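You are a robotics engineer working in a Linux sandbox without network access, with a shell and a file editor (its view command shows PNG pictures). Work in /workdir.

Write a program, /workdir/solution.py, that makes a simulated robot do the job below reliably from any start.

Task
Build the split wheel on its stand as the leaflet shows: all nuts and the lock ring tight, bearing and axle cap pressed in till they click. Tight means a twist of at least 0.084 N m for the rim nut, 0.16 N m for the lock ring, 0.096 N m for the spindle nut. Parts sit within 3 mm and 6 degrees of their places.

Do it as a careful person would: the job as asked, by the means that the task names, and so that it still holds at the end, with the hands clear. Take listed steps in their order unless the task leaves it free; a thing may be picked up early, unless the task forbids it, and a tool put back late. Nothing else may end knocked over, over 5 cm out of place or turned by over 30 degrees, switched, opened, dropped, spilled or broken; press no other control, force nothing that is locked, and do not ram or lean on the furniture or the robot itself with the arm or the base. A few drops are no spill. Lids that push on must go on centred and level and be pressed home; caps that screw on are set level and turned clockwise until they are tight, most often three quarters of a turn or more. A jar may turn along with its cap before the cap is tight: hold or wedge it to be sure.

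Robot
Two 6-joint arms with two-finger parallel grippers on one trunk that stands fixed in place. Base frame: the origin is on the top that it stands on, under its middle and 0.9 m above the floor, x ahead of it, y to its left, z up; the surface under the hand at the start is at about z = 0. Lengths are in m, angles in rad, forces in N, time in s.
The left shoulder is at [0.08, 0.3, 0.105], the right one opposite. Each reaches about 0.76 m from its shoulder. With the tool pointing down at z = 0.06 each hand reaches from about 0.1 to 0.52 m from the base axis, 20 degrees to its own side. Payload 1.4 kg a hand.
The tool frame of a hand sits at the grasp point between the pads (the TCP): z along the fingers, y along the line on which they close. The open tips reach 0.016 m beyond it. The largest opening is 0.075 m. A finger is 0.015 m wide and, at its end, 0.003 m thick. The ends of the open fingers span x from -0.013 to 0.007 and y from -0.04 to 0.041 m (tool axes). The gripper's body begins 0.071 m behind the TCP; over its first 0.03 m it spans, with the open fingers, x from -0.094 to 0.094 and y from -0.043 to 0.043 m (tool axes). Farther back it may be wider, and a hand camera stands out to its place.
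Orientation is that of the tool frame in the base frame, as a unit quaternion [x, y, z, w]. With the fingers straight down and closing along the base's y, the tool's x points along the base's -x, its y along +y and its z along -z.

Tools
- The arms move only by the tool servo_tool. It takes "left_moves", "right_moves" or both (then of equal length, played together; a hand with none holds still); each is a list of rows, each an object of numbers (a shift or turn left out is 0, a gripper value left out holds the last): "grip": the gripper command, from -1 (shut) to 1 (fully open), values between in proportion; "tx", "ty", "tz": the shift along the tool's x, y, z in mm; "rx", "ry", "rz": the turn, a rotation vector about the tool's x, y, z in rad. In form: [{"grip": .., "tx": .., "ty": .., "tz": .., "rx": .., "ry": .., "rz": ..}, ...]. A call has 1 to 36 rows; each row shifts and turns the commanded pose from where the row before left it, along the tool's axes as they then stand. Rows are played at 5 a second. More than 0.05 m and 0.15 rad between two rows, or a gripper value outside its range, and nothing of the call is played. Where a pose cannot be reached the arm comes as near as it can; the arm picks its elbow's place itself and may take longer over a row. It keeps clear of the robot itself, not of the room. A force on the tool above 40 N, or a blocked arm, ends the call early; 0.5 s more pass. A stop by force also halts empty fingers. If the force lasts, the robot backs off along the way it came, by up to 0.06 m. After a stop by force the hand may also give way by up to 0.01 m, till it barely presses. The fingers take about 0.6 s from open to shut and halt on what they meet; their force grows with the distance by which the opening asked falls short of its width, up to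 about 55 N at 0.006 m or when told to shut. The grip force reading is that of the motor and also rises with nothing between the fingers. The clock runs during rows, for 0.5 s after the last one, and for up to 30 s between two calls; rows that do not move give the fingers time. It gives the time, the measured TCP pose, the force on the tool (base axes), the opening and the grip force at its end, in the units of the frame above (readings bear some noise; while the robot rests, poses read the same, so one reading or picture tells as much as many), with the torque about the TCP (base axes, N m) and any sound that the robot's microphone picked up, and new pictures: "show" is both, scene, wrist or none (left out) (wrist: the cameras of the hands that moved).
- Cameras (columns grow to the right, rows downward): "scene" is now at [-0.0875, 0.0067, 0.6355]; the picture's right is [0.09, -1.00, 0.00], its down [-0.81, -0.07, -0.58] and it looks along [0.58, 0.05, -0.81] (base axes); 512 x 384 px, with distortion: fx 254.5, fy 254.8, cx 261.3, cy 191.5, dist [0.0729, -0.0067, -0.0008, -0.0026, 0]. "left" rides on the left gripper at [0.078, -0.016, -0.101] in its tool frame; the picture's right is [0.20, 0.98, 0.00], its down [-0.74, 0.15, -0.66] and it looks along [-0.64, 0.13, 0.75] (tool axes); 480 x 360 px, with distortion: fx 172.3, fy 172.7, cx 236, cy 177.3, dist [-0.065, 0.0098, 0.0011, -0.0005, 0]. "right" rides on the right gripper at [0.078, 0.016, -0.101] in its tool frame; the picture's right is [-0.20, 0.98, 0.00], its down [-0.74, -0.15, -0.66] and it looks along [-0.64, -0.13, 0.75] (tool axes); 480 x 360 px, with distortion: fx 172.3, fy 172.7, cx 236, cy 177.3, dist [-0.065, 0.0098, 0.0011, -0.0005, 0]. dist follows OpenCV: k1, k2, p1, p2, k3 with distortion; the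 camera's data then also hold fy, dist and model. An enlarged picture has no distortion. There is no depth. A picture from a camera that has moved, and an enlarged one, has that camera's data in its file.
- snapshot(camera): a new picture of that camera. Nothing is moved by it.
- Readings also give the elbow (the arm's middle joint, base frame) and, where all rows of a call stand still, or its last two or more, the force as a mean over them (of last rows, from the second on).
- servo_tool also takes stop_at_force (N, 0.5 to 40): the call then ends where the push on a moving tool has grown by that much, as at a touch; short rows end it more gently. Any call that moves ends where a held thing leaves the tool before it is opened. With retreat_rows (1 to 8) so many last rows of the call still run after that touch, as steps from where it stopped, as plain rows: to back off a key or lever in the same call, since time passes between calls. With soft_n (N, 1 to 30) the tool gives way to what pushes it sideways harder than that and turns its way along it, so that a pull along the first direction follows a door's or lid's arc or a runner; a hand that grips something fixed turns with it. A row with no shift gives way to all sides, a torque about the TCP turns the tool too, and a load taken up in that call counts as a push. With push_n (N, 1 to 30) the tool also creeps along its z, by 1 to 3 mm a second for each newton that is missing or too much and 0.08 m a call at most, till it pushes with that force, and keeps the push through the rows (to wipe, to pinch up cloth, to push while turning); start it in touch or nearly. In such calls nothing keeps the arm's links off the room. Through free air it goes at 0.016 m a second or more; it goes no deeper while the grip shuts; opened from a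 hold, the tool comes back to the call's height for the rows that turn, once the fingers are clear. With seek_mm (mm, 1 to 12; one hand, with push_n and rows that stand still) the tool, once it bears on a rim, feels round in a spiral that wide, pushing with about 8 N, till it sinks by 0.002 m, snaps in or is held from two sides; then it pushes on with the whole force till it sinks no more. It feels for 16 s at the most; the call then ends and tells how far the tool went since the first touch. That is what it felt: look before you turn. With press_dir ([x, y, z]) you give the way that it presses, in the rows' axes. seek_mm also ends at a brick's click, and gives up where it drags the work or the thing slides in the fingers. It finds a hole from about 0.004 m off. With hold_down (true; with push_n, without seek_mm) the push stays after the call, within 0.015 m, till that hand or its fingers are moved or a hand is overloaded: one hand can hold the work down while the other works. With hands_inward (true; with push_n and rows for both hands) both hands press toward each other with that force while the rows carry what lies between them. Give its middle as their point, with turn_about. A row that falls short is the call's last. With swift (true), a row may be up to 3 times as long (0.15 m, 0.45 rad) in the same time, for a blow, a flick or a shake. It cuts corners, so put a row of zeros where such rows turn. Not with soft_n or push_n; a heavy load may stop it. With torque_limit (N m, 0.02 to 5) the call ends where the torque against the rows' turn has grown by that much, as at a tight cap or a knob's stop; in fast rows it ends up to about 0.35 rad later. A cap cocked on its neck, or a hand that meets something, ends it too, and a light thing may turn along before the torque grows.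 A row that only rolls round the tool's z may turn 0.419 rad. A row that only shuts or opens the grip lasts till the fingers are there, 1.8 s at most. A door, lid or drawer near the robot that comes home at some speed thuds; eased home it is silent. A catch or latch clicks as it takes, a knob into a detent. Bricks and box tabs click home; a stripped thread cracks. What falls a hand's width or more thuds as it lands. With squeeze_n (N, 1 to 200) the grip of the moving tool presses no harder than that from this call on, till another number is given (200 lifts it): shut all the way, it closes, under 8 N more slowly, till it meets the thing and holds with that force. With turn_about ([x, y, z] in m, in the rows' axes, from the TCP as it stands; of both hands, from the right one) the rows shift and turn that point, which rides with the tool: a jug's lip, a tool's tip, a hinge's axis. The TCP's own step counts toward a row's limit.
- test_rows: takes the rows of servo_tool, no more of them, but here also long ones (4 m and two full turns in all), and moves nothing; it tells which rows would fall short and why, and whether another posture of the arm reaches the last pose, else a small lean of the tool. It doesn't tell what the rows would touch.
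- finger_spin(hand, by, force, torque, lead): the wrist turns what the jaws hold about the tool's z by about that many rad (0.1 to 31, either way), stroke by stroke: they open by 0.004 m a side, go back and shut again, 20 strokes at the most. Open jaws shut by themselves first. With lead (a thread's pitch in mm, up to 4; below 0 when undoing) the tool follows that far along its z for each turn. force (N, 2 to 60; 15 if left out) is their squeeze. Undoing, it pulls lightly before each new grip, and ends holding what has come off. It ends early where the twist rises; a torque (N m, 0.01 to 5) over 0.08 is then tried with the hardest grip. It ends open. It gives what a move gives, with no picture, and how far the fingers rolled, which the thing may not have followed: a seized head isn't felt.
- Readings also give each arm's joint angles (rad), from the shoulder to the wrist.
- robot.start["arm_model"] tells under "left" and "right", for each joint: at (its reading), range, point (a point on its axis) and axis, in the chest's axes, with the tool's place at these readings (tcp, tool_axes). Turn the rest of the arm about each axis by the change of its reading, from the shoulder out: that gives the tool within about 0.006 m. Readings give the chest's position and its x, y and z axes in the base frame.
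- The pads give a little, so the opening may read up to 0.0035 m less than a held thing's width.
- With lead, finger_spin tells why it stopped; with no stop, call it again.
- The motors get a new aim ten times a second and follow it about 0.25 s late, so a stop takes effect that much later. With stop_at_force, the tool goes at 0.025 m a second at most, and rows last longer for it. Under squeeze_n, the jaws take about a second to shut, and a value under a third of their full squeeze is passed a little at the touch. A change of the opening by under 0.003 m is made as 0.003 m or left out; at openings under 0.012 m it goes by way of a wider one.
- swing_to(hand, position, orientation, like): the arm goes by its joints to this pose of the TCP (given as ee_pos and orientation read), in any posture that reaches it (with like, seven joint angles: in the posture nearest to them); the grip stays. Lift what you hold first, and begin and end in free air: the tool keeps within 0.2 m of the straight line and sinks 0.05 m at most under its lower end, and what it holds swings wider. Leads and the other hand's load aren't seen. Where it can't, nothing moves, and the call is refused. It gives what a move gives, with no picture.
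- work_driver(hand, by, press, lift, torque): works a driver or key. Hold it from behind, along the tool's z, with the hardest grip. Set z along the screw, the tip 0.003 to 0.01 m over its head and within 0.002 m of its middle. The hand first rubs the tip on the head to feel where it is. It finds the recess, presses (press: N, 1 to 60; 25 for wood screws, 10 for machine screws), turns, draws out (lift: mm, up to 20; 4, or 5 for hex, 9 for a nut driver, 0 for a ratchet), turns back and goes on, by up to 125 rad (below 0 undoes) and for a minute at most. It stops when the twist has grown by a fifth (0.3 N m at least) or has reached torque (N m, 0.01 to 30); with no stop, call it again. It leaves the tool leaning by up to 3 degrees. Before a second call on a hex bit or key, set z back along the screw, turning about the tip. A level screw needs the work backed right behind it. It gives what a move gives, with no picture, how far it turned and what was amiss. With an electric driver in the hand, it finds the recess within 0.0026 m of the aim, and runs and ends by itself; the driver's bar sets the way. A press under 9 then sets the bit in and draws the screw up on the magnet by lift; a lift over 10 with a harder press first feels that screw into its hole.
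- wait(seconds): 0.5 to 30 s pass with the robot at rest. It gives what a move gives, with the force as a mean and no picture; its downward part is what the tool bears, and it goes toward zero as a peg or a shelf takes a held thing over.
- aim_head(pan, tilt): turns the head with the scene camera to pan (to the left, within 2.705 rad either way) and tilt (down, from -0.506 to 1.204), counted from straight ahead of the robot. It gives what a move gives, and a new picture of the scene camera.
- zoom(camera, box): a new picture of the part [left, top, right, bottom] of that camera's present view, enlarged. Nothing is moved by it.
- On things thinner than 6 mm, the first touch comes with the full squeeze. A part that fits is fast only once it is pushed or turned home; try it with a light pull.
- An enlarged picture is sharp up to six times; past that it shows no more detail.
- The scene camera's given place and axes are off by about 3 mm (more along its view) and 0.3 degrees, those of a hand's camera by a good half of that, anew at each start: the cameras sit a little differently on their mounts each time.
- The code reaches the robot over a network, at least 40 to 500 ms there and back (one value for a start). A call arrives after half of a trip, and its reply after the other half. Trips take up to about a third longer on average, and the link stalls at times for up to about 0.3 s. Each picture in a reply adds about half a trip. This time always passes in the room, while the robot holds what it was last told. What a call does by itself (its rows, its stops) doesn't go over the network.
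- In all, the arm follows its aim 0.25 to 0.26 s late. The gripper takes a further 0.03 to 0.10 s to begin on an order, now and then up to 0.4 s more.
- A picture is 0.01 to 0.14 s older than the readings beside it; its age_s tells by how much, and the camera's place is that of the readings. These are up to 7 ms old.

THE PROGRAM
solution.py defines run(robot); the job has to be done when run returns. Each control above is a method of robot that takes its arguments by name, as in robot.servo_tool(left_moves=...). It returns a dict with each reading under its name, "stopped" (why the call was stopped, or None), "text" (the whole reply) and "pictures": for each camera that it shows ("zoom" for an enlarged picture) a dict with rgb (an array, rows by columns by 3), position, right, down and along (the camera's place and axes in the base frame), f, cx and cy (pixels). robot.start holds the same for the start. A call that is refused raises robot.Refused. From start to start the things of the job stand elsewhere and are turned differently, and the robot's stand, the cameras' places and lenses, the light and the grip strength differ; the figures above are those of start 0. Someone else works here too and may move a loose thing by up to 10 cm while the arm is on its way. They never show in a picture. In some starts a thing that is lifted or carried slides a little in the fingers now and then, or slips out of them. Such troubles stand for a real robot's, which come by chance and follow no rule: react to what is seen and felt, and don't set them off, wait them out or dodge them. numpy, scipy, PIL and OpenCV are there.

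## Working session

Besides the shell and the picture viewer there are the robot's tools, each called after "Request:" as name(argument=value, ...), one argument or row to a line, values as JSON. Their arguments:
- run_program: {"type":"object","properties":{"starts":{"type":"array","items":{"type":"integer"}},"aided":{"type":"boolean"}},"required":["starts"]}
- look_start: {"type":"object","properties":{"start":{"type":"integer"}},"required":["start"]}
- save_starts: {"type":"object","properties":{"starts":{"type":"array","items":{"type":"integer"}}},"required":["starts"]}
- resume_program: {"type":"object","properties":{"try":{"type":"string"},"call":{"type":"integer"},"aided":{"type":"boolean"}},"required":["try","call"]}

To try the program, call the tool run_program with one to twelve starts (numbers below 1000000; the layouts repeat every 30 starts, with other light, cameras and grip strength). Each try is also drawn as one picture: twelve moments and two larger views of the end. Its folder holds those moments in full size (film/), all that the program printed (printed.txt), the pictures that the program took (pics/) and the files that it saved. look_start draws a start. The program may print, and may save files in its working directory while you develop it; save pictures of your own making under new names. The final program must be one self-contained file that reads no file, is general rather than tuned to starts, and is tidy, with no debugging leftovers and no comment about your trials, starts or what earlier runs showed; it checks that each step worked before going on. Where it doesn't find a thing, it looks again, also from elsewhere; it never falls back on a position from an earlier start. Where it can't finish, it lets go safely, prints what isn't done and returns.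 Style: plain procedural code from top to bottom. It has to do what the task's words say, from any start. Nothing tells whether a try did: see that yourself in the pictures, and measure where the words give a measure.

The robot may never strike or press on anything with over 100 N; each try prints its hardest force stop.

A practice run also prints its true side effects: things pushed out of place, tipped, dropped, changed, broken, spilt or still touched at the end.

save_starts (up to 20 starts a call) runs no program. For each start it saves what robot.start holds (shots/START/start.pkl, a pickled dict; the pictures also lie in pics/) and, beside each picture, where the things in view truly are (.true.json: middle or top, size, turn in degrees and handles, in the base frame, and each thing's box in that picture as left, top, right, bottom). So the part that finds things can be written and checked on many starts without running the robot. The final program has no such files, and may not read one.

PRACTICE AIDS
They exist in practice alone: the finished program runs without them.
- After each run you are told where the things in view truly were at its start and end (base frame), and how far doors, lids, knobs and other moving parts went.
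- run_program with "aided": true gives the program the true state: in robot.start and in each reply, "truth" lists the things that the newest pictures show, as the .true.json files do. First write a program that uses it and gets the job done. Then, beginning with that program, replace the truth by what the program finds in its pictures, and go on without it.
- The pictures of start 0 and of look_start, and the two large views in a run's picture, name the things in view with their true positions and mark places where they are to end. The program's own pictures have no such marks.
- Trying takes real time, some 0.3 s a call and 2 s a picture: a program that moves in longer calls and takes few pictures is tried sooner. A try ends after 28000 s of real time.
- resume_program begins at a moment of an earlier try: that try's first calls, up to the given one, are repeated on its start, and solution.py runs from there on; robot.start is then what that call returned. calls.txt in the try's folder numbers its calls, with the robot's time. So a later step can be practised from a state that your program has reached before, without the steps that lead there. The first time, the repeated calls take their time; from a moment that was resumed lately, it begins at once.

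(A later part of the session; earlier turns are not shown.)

```bash
cd /workdir && cat src/d_look.py src/e_move.py
```

```text
# ---------------------------------------------------------------- looking with a hand's camera

def standing(world):
    """The parts whose places are known and that no hand holds."""
    return [part for part in world.parts if part.state not in ("lost", "held")]


def take_picture(world, arm, points, least):
    camera = modelled_tool(arm) @ arm.mount
    reply = ask(world, "zoom", camera=arm.name, box=zoom_box(arm.lens, camera, points, least))
    return view_of(reply["pictures"]["zoom"], camera)


def match_view(world, arm, view, part, doubt, slack):
    """Fits the tool, the parts around and, within its doubt, one wanted part to a view. Changes nothing."""
    tool = viewer_at(modelled_tool(arm), tool_doubt(arm, arm.q, slack), arm)
    view.pose = tool.pose @ tool.mount
    fits = [fit_of(p.kind, p.pose, p.doubt) for p in standing(world)
            if p is not part and length(project(view, p.pose[None, :3, 3])[0] - view.centre) < 2.5 * view.f]
    fits += [fit_of(part.kind, part.pose, doubt, free=True)] if part else []
    lay_on(view, tool, fits, [])
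    count = sum(fit.count for fit in fits)
    return Thing(tool=tool, fits=fits, slack=slack, count=count,
                 match=sum(fit.match * fit.count for fit in fits) / max(count, 1))


def grip_doubt(arm, slide, aside, tilt):
    """The covariance of the held part's pose: it slides down and swivels about the pinch more than aside."""
    tool, kind = tool_pose(arm), arm.held.kind
    closing, lever = tool[:3, 1], held_pose(arm)[:3, 3] - carried(tool, PINCH[None])[0]
    level = unit(np.cross(closing, UP))
    shifts = [UP * slide * MM, closing * 0.3 * MM, level * (aside * MM + 0.02 * max(radius_of(kind) - 14 * MM, 0))]
    turns = [closing * tilt * DEG, level * tilt * DEG / 3, UP * tilt * DEG * (period_of(kind) > 0)]
    ways = np.array([np.r_[shift, 0, 0, 0] for shift in shifts] + [np.r_[np.cross(turn, lever), turn] for turn in turns])
    return ways.T @ ways


def follow_grip(world, arm, view):
    """Finds how the held part now lies in the fingers, and returns that fit.

    One camera hardly tells its distance, so a larger move is believed only where it matches clearly better.
    """
    tool, best = viewer_at(tool_pose(arm), spread(), arm), None
    tool.load = []
    for freedom in ((0.7, 0, 1.2), (3, 0, 5), (3, 3, 10)):
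        fit = fit_of(arm.held.kind, held_pose(arm), grip_doubt(arm, *freedom), free=True)
        fit.expected, fit.moved = (fit.pose, True) if best else (tool.pose @ arm.anchor, False)
        lay_on(view, tool, [fit], standing(world))
        if best is None or fit.match > best.match + 0.12:
            best = fit
        if best.match > 0.75:
            break
    if best.count > 15 and best.match > 0.4:
        arm.grip = inverse(tool.pose) @ best.pose
        arm.anchor = arm.grip if best.moved else arm.anchor
    return best


def look(world, arm, part=None, doubt=None, about=None, least=100):
    """Looks at a part, at the held part and about further points, and takes in what matched.

    Returns the view, which tells whether the hand found its bearings in it and whether the part was seen.
    """
    margin = 12 * MM + 2 * np.sqrt(np.trace(tool_doubt(arm, arm.q)[:2, :2]))
    points = [] if about is None else [about]
    if part:
        points.append(box_about(part.pose, radius_of(part.kind) + margin, height_of(part.kind)))
    if arm.held:
        points.append(box_about(held_pose(arm), radius_of(arm.held.kind) + 4 * MM, height_of(arm.held.kind)))
    view = take_picture(world, arm, np.vstack(points), least)
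    found = match_view(world, arm, view, part, doubt, 0.0002)
    if found.count > 150 and found.match < 0.5:
        wider = match_view(world, arm, view, part, doubt, 0.15)
        found = wider if wider.match > max(found.match + 0.15, 0.55) else found
    view.placed = found.count > 30 and found.match > 0.45
    if view.placed:
        learn_tool(arm, found.tool, found.slack)
    view.seen = bool(part) and found.fits[-1].count > 15 and found.fits[-1].match > 0.45
    if view.seen:
        part.pose = pose(tool_pose(arm)[:3, 3] - found.tool.pose[:3, 3]) @ found.fits[-1].pose
    if arm.held:
        follow_grip(world, arm, view)
    view.viewer = viewer_at(tool_pose(arm), spread(), arm)
    view.pose = view.viewer.pose @ arm.mount
    return view


def fingertip_pixel(view, tip, root):
    """The end of the dark finger that points from root to about tip, in pixels."""
    light = view.rgb.max(2)
    pixels = np.stack(np.indices(light.shape)[::-1], -1)
    near = length(pixels - tip) < 1.5 * length(tip - root)
    dark = near & (light <= np.percentile(light[near], [3, 60]).mean())
    labels = cv2.connectedComponents(dark.astype(np.uint8))[1]
    finger = pixels[labels == np.argmax(np.bincount(labels[dark]))]
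    ahead = finger @ unit(tip - root)
    return finger[ahead > ahead.max() - 3].mean(0)


def calibrate_mount(world, arm):
    """Finds where the hand's camera truly sits, from its view of the two fingertips. Returns whether it could."""
    tips, roots = (np.array([(7 * MM, side * (arm.width / 2 + out), z) for side in (1, -1)])
                   for out, z in ((1.3 * MM, TIP), (2.5 * MM, 2 * MM)))
    view = take_picture(world, arm, carried(modelled_tool(arm), np.vstack([tips * 1.3, roots * [1, 1.3, -5]])), 100)
    view.pose = arm.mount
    pixels = np.array([fingertip_pixel(view, *pair) for pair in zip(project(view, tips), project(view, roots))])
    rays = np.c_[(pixels - view.centre) / view.f, [1, 1]] @ arm.mount[:3, :3].T
    depths = np.linalg.lstsq(rays.T * [1, -1], tips[0] - tips[1], rcond=None)[0]
    eyes = tips - depths[:, None] * rays
    if length(eyes[0] - eyes[1]) > 1.2 * MM or length(eyes.mean(0) - arm.mount[:3, 3]) > 8 * MM:
        return False
    arm.mount = pose(eyes.mean(0) - arm.mount[:3, 3]) @ arm.mount
    return True


# ---------------------------------------------------------------- keeping clear of things

def arm_balls(arm, chain, tool):
    """Centres and radii of balls that hold the camera, the wrist and the forearm."""
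    stalk = np.linspace(arm.mount[:3, 3], np.array([-20, 0, -115]) * MM, 7)
    wrist = np.array([(-44, 0, z) for z in (-100, -130, -160, -185)]) * MM
    centres = [carried(tool, np.vstack([stalk, wrist])), carried(chain[3], arm.points[4:5]),
               carried(chain[2], np.linspace(arm.points[2], arm.points[3], 5))]
    return np.concatenate(centres, 1), np.array([17] + [9] * 6 + [33] * 4 + [46] * 6) * MM


def box_distance(box, points):
    beyond = np.abs(carried(inverse(box.pose), points)) - box.size / 2
    return length(np.maximum(beyond, 0)) + np.minimum(beyond.max(-1), 0)


def part_distance(parts, points, radii=0.0):
    """For each row of points, the distance of the nearest to any of the parts, up to 30 mm."""
    radii = np.broadcast_to(radii, points.shape[:2])
    gaps = np.full(points.shape[:2], 30 * MM)
    for kind, T in solids_of(parts):
        reach = radius_of(kind) + height_of(kind) * np.sin(lean(T)) + 30 * MM + radii
        near = (np.abs(points[..., 0] - T[0, 3]) < reach) & (np.abs(points[..., 1] - T[1, 3]) < reach)
        gaps[near] = np.minimum(gaps[near], distance_to(kind, carried(inverse(T), points[near])) - radii[near])
    return gaps.min(1)


def floor_under(world, points):
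    """The height at each point's x and y of the table, the board or what is fixed or fitted on it."""
    board = world.board
    over_board = (np.abs(carried(inverse(board.pose), points)[..., :2]) < board.size[:2] / 2).all(-1)
    floor = over_board * board.size[2]
    for kind, T in solids_of([part for part in world.parts if part.state in ("fixed", "placed")]):
        solid = section_of(kind) <= 0
        tops = np.where(solid.any(0), (len(solid) - 81 - np.argmax(solid[::-1], 0)) / 4000 + T[2, 3], 0)
        floor = np.maximum(floor, tops[np.minimum(length(points[..., :2] - T[:2, 3]) * 4000, len(tops) - 1).astype(int)])
    return floor


def load_of(arm):
    return carried(arm.grip, surface_points(arm.held.kind)) if arm.held else np.zeros((0, 3))


def clearance(world, arm, q, width, ignore=(), loaded=False):
    """How far the arm, if loaded with what it holds, stays from everything, for rows of joint angles."""
    chain, tool = links(arm, q, arm.errors)
    hand = np.vstack([hand_points(width)] + [load_of(arm)] * loaded)
    balls, radii = arm_balls(arm, chain, tool)
    points, radii = np.concatenate([carried(tool, hand), balls], 1), np.r_[np.zeros(len(hand)), radii]
    table, trunk = points[..., 2], length(points[..., :2]) - 80 * MM
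    fixed = np.minimum.reduce([table, trunk] + [box_distance(box, points) for box in world.boxes]) - radii
    parts = [part for part in standing(world) if all(part is not other for other in ignore)]
    return np.minimum(fixed.min(1), part_distance(parts, points, radii))


# ---------------------------------------------------------------- moving

def rows_through(start, aims, swift):
    """The poses that lead through the aims in steps that one row may make."""
    poses = [start]
    for aim in aims:
        before, step = poses[-1], difference(aim, poses[-1])
        count = int(max(length(step[:3]) / 0.048, length(step[3:]) / 0.145) / (3 if swift else 1)) + 1
        poses += [nudged(before, step * k / count) for k in range(1, count + 1)]
    return poses[1:]


def play(world, arm, aims, opening=None, **options):
    """Commands the poses, a row each. Returns why that ended early, or None."""
    aims, arm.parked = rows_through(arm.aim, aims, options.get("swift")), False
    for first in range(0, len(aims), 36):
        batch, rows = aims[first:first + 36], []
        for before, after in zip([arm.aim] + batch, batch):
            step = difference(inverse(before) @ after, np.eye(4)) / [MM, MM, MM, 1, 1, 1]
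            rows.append(dict(zip(("tx", "ty", "tz", "rx", "ry", "rz"), step.tolist())))
        if opening is not None:
            rows[0]["grip"] = float(np.clip(2 * opening / OPENING - 1, -1, 1))
        reply = ask(world, "servo_tool", **{arm.name + "_moves": rows}, **options)
        note_readings(arm, reply)
        stop = reply["stopped"] or ("the pose was out of reach" if "out of reach" in reply["text"] else None)
        arm.aim, arm.lead = (arm.reading, np.zeros(6)) if stop else (batch[-1], arm.lead)
        if arm.held and ("left the tool" in str(stop) or arm.width < 5 * MM):
            arm.held.pose, arm.held.state = held_pose(arm), "lost"
            arm.held = None
            raise Setback("it slipped out of the fingers")
        if stop:
            return stop
    return None


def follow(world, arm, aims, opening=None):
    """As play, for a way on which nothing should stop the arm."""
    stop = play(world, arm, aims, opening)
    if stop:
        raise Setback(stop)


def within_reach(arm, T, margin=0.05):
    """Joint angles for the pose, leaned outward about the fingertips as far as the wrist needs; or None."""
    across, tips = unit(np.cross(T[:3, 3] - arm.points[0], UP)), carried(T, TIP * UP[None])[0]
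    leans = np.r_[0:4:0.4, 4:50:4] * DEG
    q, room = joints_for(arm, turned_about(tips, leans[:, None] * across) @ T)
    return q[np.argmax(room > margin)] if (room > margin).any() else None


def joints_to(arm, target):
    """The joint angles that bring the tool to a true pose near the present one."""
    q = within_reach(arm, nudged(target, -arm.play), 0.015)
    if q is None:
        raise Setback("the pose is out of reach")
    return q


def aims_for(arm, q):
    return list(links(arm, np.clip(q + arm.lead, arm.limits[:, 0] + 0.005, arm.limits[:, 1] - 0.005))[1])


def eased(start, end, pace):
    """Poses along a straight line, at most pace apart and ever closer toward the end."""
    step = difference(end, start)
    whole = max(length(step[:3]), length(step[3:]) * pace / 0.1, 0.1 * MM)
    left = np.r_[0, np.cumsum(np.minimum(0.7 * MM * 2.0 ** np.arange(200), pace))]
    return [nudged(start, step * (1 - rest / whole)) for rest in left[left < whole][::-1]]


def move(world, arm, target, pace=8 * MM, opening=None, run_up=False):
    """Takes the tool along a straight line to a true pose, at so much a row.

    A run-up first backs every joint off the same way, so that friction and play end the same each time.
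    """
    q, aims = joints_to(arm, target), [arm.aim]
    if run_up:
        back = joint_steps(arm, *links(arm, q), np.r_[9 * MM * UP, 0, 0, 0][None])[0]
        back[[0, 4, 5]] = 0.9 * DEG
        aims += eased(arm.aim, aims_for(arm, q + back)[0], pace)
    follow(world, arm, aims[1:] + eased(aims[-1], aims_for(arm, q)[0], pace), opening)


def trim(arm):
    """Notes how far the command must lead the joints; for use in free air.

    An empty hand keeps close to its command, so there a large gap means that a stop has changed the command.
    """
    gap = difference(arm.aim, arm.reading)
    if not arm.held and (length(gap[:3]) > 9 * MM or length(gap[3:]) > 2.5 * DEG):
        arm.aim, gap = arm.reading, np.zeros(6)
    arm.lead = joint_steps(arm, *links(arm, arm.q), gap[None])[0]


def withdraw(world, arm):
    """Lifts the hand straight up till it and its load are clear of everything."""
    targets = [raised(tool_pose(arm), height) for height in np.arange(16, 130, 8) * MM]
    reached = [(T, q) for T in targets if (q := within_reach(arm, T, 0.03)) is not None]
    if reached:
        gaps = clearance(world, arm, np.array([q for _, q in reached]), arm.width, loaded=True)
        move(world, arm, reached[np.argmax(np.minimum(gaps, 12 * MM))][0])


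def lengths_along(arm, q):
    """The distance covered up to each row of joint angles, with 0.1 rad of turning counted as 25 mm."""
    tools = links(arm, q)[1]
    steps = difference(tools[1:], tools[:-1])
    return np.r_[0, np.cumsum(np.maximum(length(steps[:, :3]), 0.25 * length(steps[:, 3:])))]


def resampled(q, lengths, at):
    return np.stack([np.interp(at, lengths, column) for column in q.T], 1)


def way_up(arm, T, height):
    """Joint angles half way up from a pose to a height, and at that height ever nearer to the shoulder."""
    rise, inward = max(height - T[2, 3], 0) * UP, unit((arm.points[0] - T[:3, 3]) * [1, 1, 0])
    return [within_reach(arm, pose(share * rise + pull * inward) @ T)
            for share, pull in ((0.5, 0), (1, 0), (1, 0.05), (1, 0.1))]


def find_route(world, arm, target, width):
    """The shortest of some arches to the target that keeps well clear, else the clearest; or None.

    A route is given as rows of joint angles and the distance up to each. Longer ones pass over
    any loose part, wherever it may have been put meanwhile.
    """
    here, end = tool_pose(arm), within_reach(arm, target, 0.03)
    if end is None:
        return None
    routes = []
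    for height in np.arange(0.085 if length((target - here)[:2, 3]) > 0.03 else 0.035, 0.28, 0.025):
        up, down = way_up(arm, here, height), way_up(arm, target, height)
        for k in range(1, 4):
            stops = [arm.q, up[0], up[k], down[k], down[0], end]
            if all(q is not None for q in stops):
                q = np.vstack([np.linspace(a, b, 12) for a, b in zip(stops, stops[1:])])
                routes.append((q, lengths_along(arm, q)))
    first, last = clearance(world, arm, np.array([arm.q, end]), width, loaded=True)
    best, least = None, -np.inf
    for q, lengths in sorted(routes, key=lambda route: route[1][-1]):
        at = np.linspace(0, lengths[-1], int(lengths[-1] / (12 * MM)) + 2)
        needed = np.minimum.reduce([first + 0.25 * at - 2 * MM, last + 0.25 * at[::-1] - 2 * MM,
                                    np.full(len(at), (16 if arm.calibrated else 28) * MM)])
        gaps = clearance(world, arm, resampled(q, lengths, at), width, loaded=True)
        spare = (gaps - needed).min()
        if spare > 0:
            return q, lengths
        if spare > least + MM and gaps.min() > min(first, last, 6 * MM) - 2 * MM:
            best, least = (q, lengths), spare
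    return best


def travel(world, arm, target, opening=None):
    """Takes the tool through free air to a true pose."""
    route = find_route(world, arm, target, max(arm.width, opening or 0))
    if route is None:
        raise Setback("there is no free way for the arm")
    q, lengths = route
    count = int(np.pi / 2 * lengths[-1] / ((24 if arm.held else 32) * MM)) + 2
    at = lengths[-1] * (1 - np.cos(np.linspace(0, np.pi, count + 1)[1:])) / 2
    arm.play, arm.lead = np.zeros(6), arm.lead * bool(arm.held)
    follow(world, arm, aims_for(arm, resampled(q, lengths, at)), opening)


def pointing_down(position, yaw, pitch):
    """A tool pose. With a pitch the fingers point away from the camera's side."""
    return pose(position, yaw * UP) @ pose(turn=(0, np.pi - pitch, 0))


def park(world, arm):
    """Takes the hand out to its own side, away from the kit and out of the scene camera's view of it."""
    if not arm.parked:
        side = np.sign(arm.points[0, 1])
        travel(world, arm, pointing_down((0.17, 0.47 * side, 0.17), side, 0.15), OPENING)
        arm.parked = True
```

```bash
cd /workdir && cat src/f_survey.py src/g_plan.py
```

```text
# ---------------------------------------------------------------- finding things

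def overview(tiles, eye):
    """The tiles joined into one view, as if the scene camera looked straight down, at about 0.6 mm a pixel."""
    camera = pose(eye, (np.pi, 0, 0)) @ about_z(np.pi / 2)
    f, size = eye[2] / (0.6 * MM), (1900, 900)
    centre = np.array([0.57 - eye[1], 0.62 - eye[0]]) / (0.6 * MM)
    total, weight = np.zeros(size[::-1] + (3,), np.float32), np.full(size[::-1] + (1,), 1e-9, np.float32)
    for tile in tiles:
        feather = np.float32(np.outer(*(np.hanning(n) for n in tile["rgb"].shape[:2]))) ** 2
        warp = (np.array([[f, 0, centre[0]], [0, f, centre[1]], [0, 0, 1]])
                @ (inverse(camera) @ camera_pose(tile))[:3, :3]
                @ inverse(np.array([[tile["f"], 0, tile["cx"]], [0, tile["f"], tile["cy"]], [0, 0, 1]])))
        share = cv2.warpPerspective(feather, warp, size)[..., None]
        total += share * cv2.warpPerspective(tile["rgb"], warp, size, None, cv2.INTER_CUBIC, cv2.BORDER_REPLICATE)
        weight += share
    return view_of(dict(rgb=np.maximum(total / weight, 0), f=f, cx=centre[0], cy=centre[1]), camera)


def scene_view(world, pan):
    """Parks both hands and surveys all that they can reach."""
    for arm in world.arms:
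        park(world, arm)
    lens = ask(world, "aim_head", pan=pan, tilt=1.0)["pictures"]["scene"]
    square = grid_of([-0.105, 0.105], [-0.105, 0.105])
    boxes = [zoom_box(lens, camera_pose(lens), middle + square, 86)
             for middle in grid_of([0.2, 0.4], np.linspace(-0.4, 0.4, 5))]
    view = overview([ask(world, "zoom", camera="scene", box=box)["pictures"]["zoom"] for box in boxes], lens["position"])
    view.pose = world.scene_error @ view.pose
    view.viewer = viewer_at(view.pose, spread())
    return view


def line_points(a, b):
    return np.linspace(a, b, 42)[1:-1], np.tile(unit(b - a), (40, 1))


def find_board(world, view):
    """Finds the kit's board by its four sides, and corrects the view so that the board lies level on the table.

    Returns whether it was found.
    """
    corners = np.array([(1, 1, 1), (-1, 1, 1), (-1, -1, 1), (1, -1, 1)]) * BOARD_SIZE / 2
    board = fit_of("board", None, spread(3, 4, 0, 1) + np.diag([0, 0, 0, 0.5 * DEG, 0, 0]) ** 2)
    board.points, board.tangents = map(np.vstack, zip(*map(line_points, corners, np.roll(corners, 1, 0))))
    middles, best = grid_of(np.arange(0.18, 0.45, 0.003), np.arange(-0.18, 0.18, 0.003)), -1.0
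    top = BOARD_SIZE[2] * UP
    shifts = project(view, middles + top) - project(view, top[None])
    for yaw in np.arange(-20, 20.1, 0.8) * DEG:
        board.pose = pose(top / 2, yaw * UP)
        pixels, normals = edge_pixels(view, *edges_in_place([board]))
        support = edge_support(view, (pixels + shifts[:, None]).reshape(-1, 4, 40, 2), normals.reshape(4, 40, 2), 3)
        scores = np.sqrt(support).sum(1)
        if scores.max() > best:
            best, board.expected = scores.max(), pose(middles[np.argmax(scores)]) @ board.pose
    board.pose = board.expected
    refine(view, view.viewer, [board], (8, 6, 4, 3, 2, 2))
    if board.match < 0.4:
        return False
    world.board = Thing(pose=pose(np.r_[board.pose[:2, 3], top[2] / 2], heading(board.pose) * UP), size=BOARD_SIZE)
    correction = world.board.pose @ inverse(board.pose)
    view.pose = view.viewer.pose = correction @ view.pose
    world.scene_error = correction @ world.scene_error
    return True


def find_leaflet(world, view):
    """Boxes that the arms keep out of: the leaflet, which leans back behind the board, and the room beyond it."""
    foot = world.board.pose @ pose((BOARD_SIZE[0] / 2 + 5 * MM, 0, -BOARD_SIZE[2] / 2), (0, LEAFLET_LEAN, 0))
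    sides = [line_points(np.array([0, y, 0.01]), np.array([0, y, 0.09])) for y in (-LEAFLET_SIZE[1] / 2, LEAFLET_SIZE[1] / 2)]
    points, tangents = map(np.array, zip(*sides))
    places = grid_of([0.0], np.arange(-0.3, 0.3, 0.002))
    edges = edge_pixels(view, carried(foot, points + places[:, None, None]), tangents @ foot[:3, :3].T)
    scores = edge_support(view, *edges, 3).min(1)
    middle, width = (places[np.argmax(scores)], LEAFLET_SIZE[1] + 0.02) if scores.max() > 0.15 else (0.0, 1.0)
    return [Thing(pose=foot @ pose(middle + LEAFLET_SIZE[2] / 2 * UP), size=np.array([0.01, width, LEAFLET_SIZE[2]])),
            Thing(pose=foot @ pose((0.1, 0, 0.15)), size=np.array([0.1, 1.0, 0.4]))]


def likeness(world, view, kind):
    """For each pixel, from 0 to 1, how like the part's colour it is, going by the board's colour in that light."""
    on_board = carried(world.board.pose, (grid_of(*[np.linspace(-0.46, 0.46, n) for n in (15, 50)]) + UP / 2) * BOARD_SIZE)
    on_board = on_board[in_view(view, on_board)]
    samples = view.rgb[pixel_index(project(view, on_board), view.rgb.shape[:2])]
    samples = samples[samples[:, 2] > samples[:, 0] * 1.1]
    gain = BOARD_COLOUR / (np.median(samples, 0) + 1) if len(samples) > 10 else 1.0
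    rgb, own = (view.tones ** 2 - 10) * np.float32(gain) + 6, np.array(SHAPES[kind]["colour"]) + 6.0
    hue, own_hue, light = rgb / rgb.sum(2, keepdims=True), own / own.sum(), rgb.sum(2) / own.sum()
    return np.exp(-(length(hue - own_hue) / (0.04 + 0.45 * length(own_hue - 1 / 3))) ** 2) * (light < 2.2)


def floor_for(world, kind, points):
    """What the part would lie on at the points: a small one may also have fallen on the wheel."""
    return floor_under(world, points) if radius_of(kind) < 30 * MM else np.full(len(points), BOARD_SIZE[2])


def likely_spots(world, view, kind, colour):
    """Where the part's middle may be, going by its colour and by the circles of its upper side; the best first."""
    radius, body = radius_of(kind), body_points(kind, 16)
    step = np.clip(radius / 3, 2 * MM, 6 * MM)
    feet = grid_of(np.arange(0.1, 0.52, step), np.arange(-0.52, 0.52, step))
    feet[:, 2] = floor_for(world, kind, feet)
    feet = feet[in_view(view, feet + body.mean(0))]
    scores = colour[pixel_index(project(view, feet[:, None] + body), colour.shape)].mean(1)
    feet, scores, spots = feet[scores > 0.1], scores[scores > 0.1], []
    if len(feet):
        points, tangents = outline(kind, 10 * UP, radius / 3)
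        blur = round(max(np.median(step * view.f / length(feet - view.pose[:3, 3])) / 2, 1.2), 1)
        scores = np.sqrt(scores) * edge_support(view, *edge_pixels(view, feet[:, None] + points, tangents), blur)
    while len(spots) < 20 and scores.any():
        foot = feet[np.argmax(scores)]
        scores[length(feet - foot) < radius] = 0
        if not hidden(foot + body, view.viewer, solids_of(standing(world))).all():
            spots.append(foot + height_of(kind) / 2 * UP)
    return spots


def resting(world, view, kind, spot, turn, rise=0.0):
    """The pose in which the part, so turned and so far over the floor, has its middle in line with the spot."""
    eye, T = view.pose[:3, 3], pose(spot) @ turn @ pose(-height_of(kind) / 2 * UP)
    floor = np.median(floor_for(world, kind, carried(T, body_points(kind, 16))))
    lift = floor + rise - carried(T, surface_points(kind))[:, 2].min()
    return pose((eye - spot) * lift / (eye[2] - spot[2])) @ T


def tumbles(kind):
    """The turns in which a small part may lie after a fall."""
    if radius_of(kind) > 30 * MM or height_of(kind) < 6 * MM:
        return []
    sided = SHAPES[kind].get("sided", False)
    on_side = pose(turn=(0, np.pi / 2, 0)) @ about_z(30 * DEG)
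    return [about_z(k * 30 * DEG) @ on_side for k in range(12 if sided else 6)] + [pose(turn=(0, np.pi, 0))] * sided


def try_pose(world, view, colour, kind, T, doubt):
    """Fits the part to the view from a guess, and gives the fit a score of up to 1."""
    fit, others, margin = fit_of(kind, T, doubt, free=True), standing(world), 3 * np.sqrt(doubt[0, 0]) + 2 * MM
    near = box_about(T @ pose(-margin * UP), 1.1 * radius_of(kind) + margin, height_of(kind) + 2 * margin)
    lay_on(cropped(view, near), view.viewer, [fit], others)
    body = carried(fit.pose, body_points(kind, 60))
    shown = body[in_view(view, body)]
    fit.score = 0.0
    if fit.count >= 20 and fit.shown > 0.3 and len(shown) and part_distance(others, body[None]) > -1.2 * MM:
        fit.score = fit.match * min(0.3 + 1.6 * colour[pixel_index(project(view, shown), colour.shape)].mean(), 1)
    return fit


def raise_on_peg(world, view, colour, kind, T):
    """The pose of a part that seemed to lie on the board at T. If a pin shows in its hole it rests on a peg."""
    peg_kind, middle = SHAPES[kind]["peg"], carried(T, height_of(kind) / 2 * UP[None])[0]
    pin = pixel_index(project(view, middle[None] + height_of(kind) / 2 * UP), colour.shape)
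    if likeness(world, view, peg_kind)[pin] < 0.4 or abs(T[2, 3] - BOARD_SIZE[2]) > MM or lean(T) > 10 * DEG:
        return T
    shoulder = height_of(peg_kind) - 3 * MM
    T = try_pose(world, view, colour, kind, resting(world, view, kind, middle, np.eye(4), shoulder), spread(1)).pose
    world.parts.append(Thing(kind=peg_kind, pose=raised(T, -shoulder), state="fixed", doubt=spread(0.5, 0.1)))
    return T


def find_part(world, view, part, nests=()):
    """Searches the view for a lost part: in the poses given as nests, standing anywhere, or fallen over.

    Returns whether it was found.
    """
    kind, turn = part.kind, period_of(part.kind) / DEG / 4
    colour, size = likeness(world, view, kind), max(radius_of(kind), height_of(kind)) / MM
    spots = likely_spots(world, view, kind, colour)
    guesses = [(T, spread(1, 1.5, 0, turn), 0) for T in nests]
    guesses += [(resting(world, view, kind, spot, np.eye(4)), spread(np.clip(size / 8, 1.2, 3), 0.02, 0, turn), 0)
                for spot in spots]
    guesses += [(T, spread(1.5, 3, 6, turn), 0.08) for T in nests]
    guesses += [(resting(world, view, kind, spot, tumble), spread(size / 4, 0.3, 0, 10), 0.05)
                for spot in spots[:4] for tumble in tumbles(kind)]
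    best, score = None, 0.5
    for T, doubt, handicap in guesses:
        fit = try_pose(world, view, colour, kind, T, doubt)
        if fit.score - handicap > score:
            best, score = fit, fit.score - handicap
        if score > 0.8:
            break
    if best:
        part.pose = raise_on_peg(world, view, colour, kind, best.pose) if "peg" in SHAPES[kind] else best.pose
        part.state, part.doubt = ("fixed", spread()) if part is world.hub else ("loose", spread(0.4, 0.1, 0, 1))
    return best is not None


def survey(world):
    """Maps the board, the leaflet and the kit, looking again while something is missing."""
    for pan in (0, 0.25, -0.25):
        view = scene_view(world, pan)
        if find_board(world, view):
            world.boxes = [world.board] + find_leaflet(world, view)
            missing = [part for part in world.parts if part.state == "lost"]
            if all([find_part(world, view, part) for part in missing]):
                return
    if world.hub.state == "lost":
        raise Setback("the kit's board with the hub is not in sight")


# ---------------------------------------------------------------- choosing grasps

YAW_STEP = 15 * DEG
YAWS = np.arange(24) * YAW_STEP


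def grasp_pose(kind, yaw, pitch, side=1):
    """The tool's pose in the part's frame."""
    T = pointing_down((0, 0, 0), 0, pitch)
    T[:3, 3] = (-carried(T, PINCH[None])[0, 0], side * GRASPS[kind].get("aside", 0) * MM,
                GRASPS[kind]["tips"] * MM - carried(T, finger_ends(0))[:, 2].min())
    return about_z(yaw) @ T


def opening_for(kind, spare):
    return min((GRASPS[kind]["across"] + spare) * MM, OPENING)


def hover_height(part):
    return 22 * MM + max(height_of(part.kind) - GRASPS[part.kind]["tips"] * MM - 8 * MM, 0)


def grasps_on(world, part, pitch, side):
    """For each of the yaws: the tool's pose on the part, whether the part can be held so, and whether the
    fingertips have to feel for the floor. A part that has fallen over is taken across its middle."""
    kind, frame, axis = part.kind, part.pose, part.pose[:3, 2]
    every = 4 if period_of(kind) == 60 * DEG else 1
    if lean(part.pose) > 30 * DEG:
        middle = carried(part.pose, height_of(kind) / 2 * UP[None])[0]
        frame = pose(middle - (GRASPS[kind]["tips"] + 4) * MM * UP, np.arctan2(axis[1], axis[0]) * UP)
        every = 12 if lean(part.pose) < 150 * DEG else 1
    poses = frame @ np.array([grasp_pose(kind, yaw, pitch, side) for yaw in YAWS])
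    ends = carried(poses, np.vstack([finger_ends(opening_for(kind, spare)) for spare in (2, 8, 14)]))
    short = np.maximum(floor_under(world, ends) - ends[..., 2], 0).max(1)
    poses[:, 2, 3] += short
    feels = short > 0.2 * MM
    return poses, (np.arange(24) % every == 0) & (short < 3.2 * MM) & ~(feels & (abs(pitch) > 11 * DEG)), feels


def pose_costs(world, arm, poses, rise, width, ignore, allowed=True):
    """What it costs to come down by rise to each of the tool poses; infinite where that can't be done."""
    costs = np.where(allowed, np.zeros(len(poses)), np.inf)
    for height in (0, 4 * MM, rise / 2, rise):
        open_to = np.isfinite(costs)
        if not open_to.any():
            break
        q, room = joints_for(arm, raised(poses[open_to], height))
        gap, reached = np.full(len(q), -1.0), room > (-0.08 if height else -0.04)
        if reached.any():
            gap[reached] = clearance(world, arm, q[reached], width, ignore)
        cost = np.exp(-room.clip(-0.1) / 0.06) + 0.05 * q[:, 5] ** 2 + (height > 0) * 6 * np.exp(-gap.clip(0) / 0.0025)
        costs[open_to] += np.where(gap > (2 * MM if height else -0.5 * MM), cost, np.inf)
    return costs


def ways_to_take(world, part, pitches):
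    """Yields for each pitch, arm and side that will do: the grasps of all yaws in the part's frame, and their costs."""
    for pitch in np.array(pitches) * DEG:
        for side in (1, -1) if "aside" in GRASPS[part.kind] else (1,):
            poses, allowed, feels = grasps_on(world, part, pitch, side)
            for arm in world.arms:
                costs = pose_costs(world, arm, poses, hover_height(part), opening_for(part.kind, 14), [part], allowed)
                if np.isfinite(costs).any():
                    yield Thing(arm=arm, pitch=pitch, grasps=inverse(part.pose) @ poses, feels=feels,
                                costs=costs + (arm is not world.arm) + (not arm.calibrated))


def better_plan(best, way, costs):
    k = np.argmin(costs)
    if costs[k] >= (best.cost if best else np.inf):
        return best
    return Thing(cost=costs[k], arm=way.arm, grasp=way.grasps[k], feels=way.feels[k])


def over_sweep(costs, steps):
    """The worst of the costs met in turning clockwise from each yaw by so many steps."""
    return np.max([np.roll(costs, k) for k in range(steps + 1)], 0)


def place_costs(world, arm, part, place, grasp):
    """For each of the yaws, what it costs to set the part on its place with this grasp, and to start its thread."""
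    seat = raised(place.pose, max(place.drop, place.rest))
    costs = pose_costs(world, arm, np.array([seat @ about_z(yaw) @ grasp for yaw in YAWS]),
                       place.rise - max(place.drop, place.rest), opening_for(part.kind, 7), [part])
    return over_sweep(costs, round(place.first_turn / YAW_STEP))


def plan_carry(world, part, place):
    """The best arm and grasp to bring a part that stands upright to its place; or None."""
    best, turns = None, np.arange(0, 24, round(place.period / YAW_STEP))
    for way in ways_to_take(world, part, (0, 10, 16, 22, 28, 35, 42)):
        if 4 * way.pitch + way.costs.min() < (best.cost if best else np.inf):
            k = np.argmin(way.costs)
            put = np.roll(place_costs(world, way.arm, part, place, way.grasps[k]), k)
            best = better_plan(best, way, way.costs + 4 * way.pitch + put[(np.arange(24)[:, None] + turns) % 24].min(1))
    return best


def plan_goal(world, arm, place):
    """The pose on its place that is best for the part as it is now held."""
    costs = place_costs(world, arm, arm.held, place, inverse(arm.grip))[::round(place.period / YAW_STEP)]
    if not np.isfinite(costs).any():
        raise Setback("its place can't be reached with this grip")
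    return place.pose @ about_z(np.argmin(costs) * place.period)


def plan_lift(world, part):
    """The best arm and grasp to lift a part, however it lies, so that it can be stood up; or None."""
    best = None
    for way in ways_to_take(world, part, (0, 10, -10, 20, -20, 28, -28, 35, -35, 42)):
        down = -way.grasps[:, 2, 2]
        slant = np.arccos(np.clip(down if "sided" in SHAPES[part.kind] else np.abs(down), -1, 1))
        best = better_plan(best, way, way.costs + 25 * slant)
    return best


def free_spots(world, kind):
    """The five places on the board with most room for the part and the fingers, rather near the wheel."""
    reach = np.maximum(BOARD_SIZE[:2] / 2 - radius_of(kind) - 25 * MM, MM)
    spots = carried(world.board.pose, grid_of(*[np.arange(-r, r, 0.012) for r in reach]) + BOARD_SIZE[2] / 2 * UP)
    from_hub = length((spots - world.hub.pose[:3, 3])[:, :2])
    room = np.min([from_hub - radius_of("tyre") - 10 * MM] + [
        length((spots - part.pose[:3, 3])[:, :2]) - radius_of(part.kind) for part in standing(world)], 0) - radius_of(kind)
    return spots[np.argsort(0.1 * from_hub - np.minimum(room, 30 * MM))[:5]]


def plan_rest(world, arm):
    """The pose in which to let the held part go on a free spot, as nearly upright as the arm allows."""
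    kind = arm.held.kind
    if "sided" not in SHAPES[kind] and arm.grip[2, 2] > 0:
        arm.grip = arm.anchor = flipped(kind, arm.grip)
    grasp, spots = inverse(arm.grip), free_spots(world, kind)
    for tilt in np.arange(0, 125, 5) * DEG:
        T = pose(turn=tilt * unit(np.cross(grasp[:3, 2], -UP)))
        lowest = np.vstack([carried(T, surface_points(kind)), carried(T @ grasp, finger_ends(arm.width))])[:, 2].min()
        rests = np.array([pose(spot + (0.3 * MM - lowest) * UP, yaw * UP) @ T for spot in spots for yaw in YAWS])
        costs = pose_costs(world, arm, rests @ grasp, 25 * MM, opening_for(kind, 7), [])
        if np.isfinite(costs).any():
            return rests[np.argmin(costs)]
    raise Setback("there is no room to put it down")


def stroke_pose(nut, yaw, pitch):
    """The tool's pose for turning a nut, with the fingertips clear of what lies under it."""
    return pose(nut.pose[:3, 3] + 2 * MM * UP) @ grasp_pose(nut.kind, yaw, pitch)


def plan_strokes(world, arm, nut, place):
    """The pitch and the yaws between which the nut is best turned, with one step to spare at each end."""
    best = None
    for pitch in np.array([0, 8, 16]) * DEG:
        poses = np.array([stroke_pose(place, yaw, pitch) for yaw in YAWS])
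        costs = pose_costs(world, arm, poses, place.rise, opening_for(nut.kind, 12), [nut])
        for steps in (12, 8, 4):
            total = over_sweep(costs, steps + 2) + 10 * pitch + 100 / steps
            if total.min() < (best.cost if best else np.inf):
                first = YAWS[np.argmin(total)] - YAW_STEP
                best = Thing(cost=total.min(), pitch=pitch, first=first, last=first - steps * YAW_STEP)
    if best is None:
        raise Setback("there is no room to turn it")
    return best


def plan_press(world, arm, part, place):
    """The tool's pose, about the middle of the part's top, for pressing on it with the two fingertips."""
    best, least = None, np.inf
    for pitch in np.array([2, 6, 10, 15, 20, 26]) * DEG:
        T = pointing_down((0, 0, 0), 0, pitch)
        ends = carried(T, finger_ends(0))
        T[:3, 3] = -ends[np.argmin(ends[:, 2])] * [min(pitch / (6 * DEG), 1), 0, 1]
        poses = np.array([about_z(yaw) @ T for yaw in YAWS])
        costs = 6 * pitch + pose_costs(world, arm, pose(top_of(part, place)) @ poses, 12 * MM, place.press,
                                       [part] + [world.hub] * (place.press == 0))
        if costs.min() < least:
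            best, least = poses[np.argmin(costs)], costs.min()
    if best is None:
        raise Setback("there is no room to press it")
    return best


def top_of(part, place):
    return np.r_[place.pose[:2, 3], part.pose[2, 3] + height_of(part.kind)]
```

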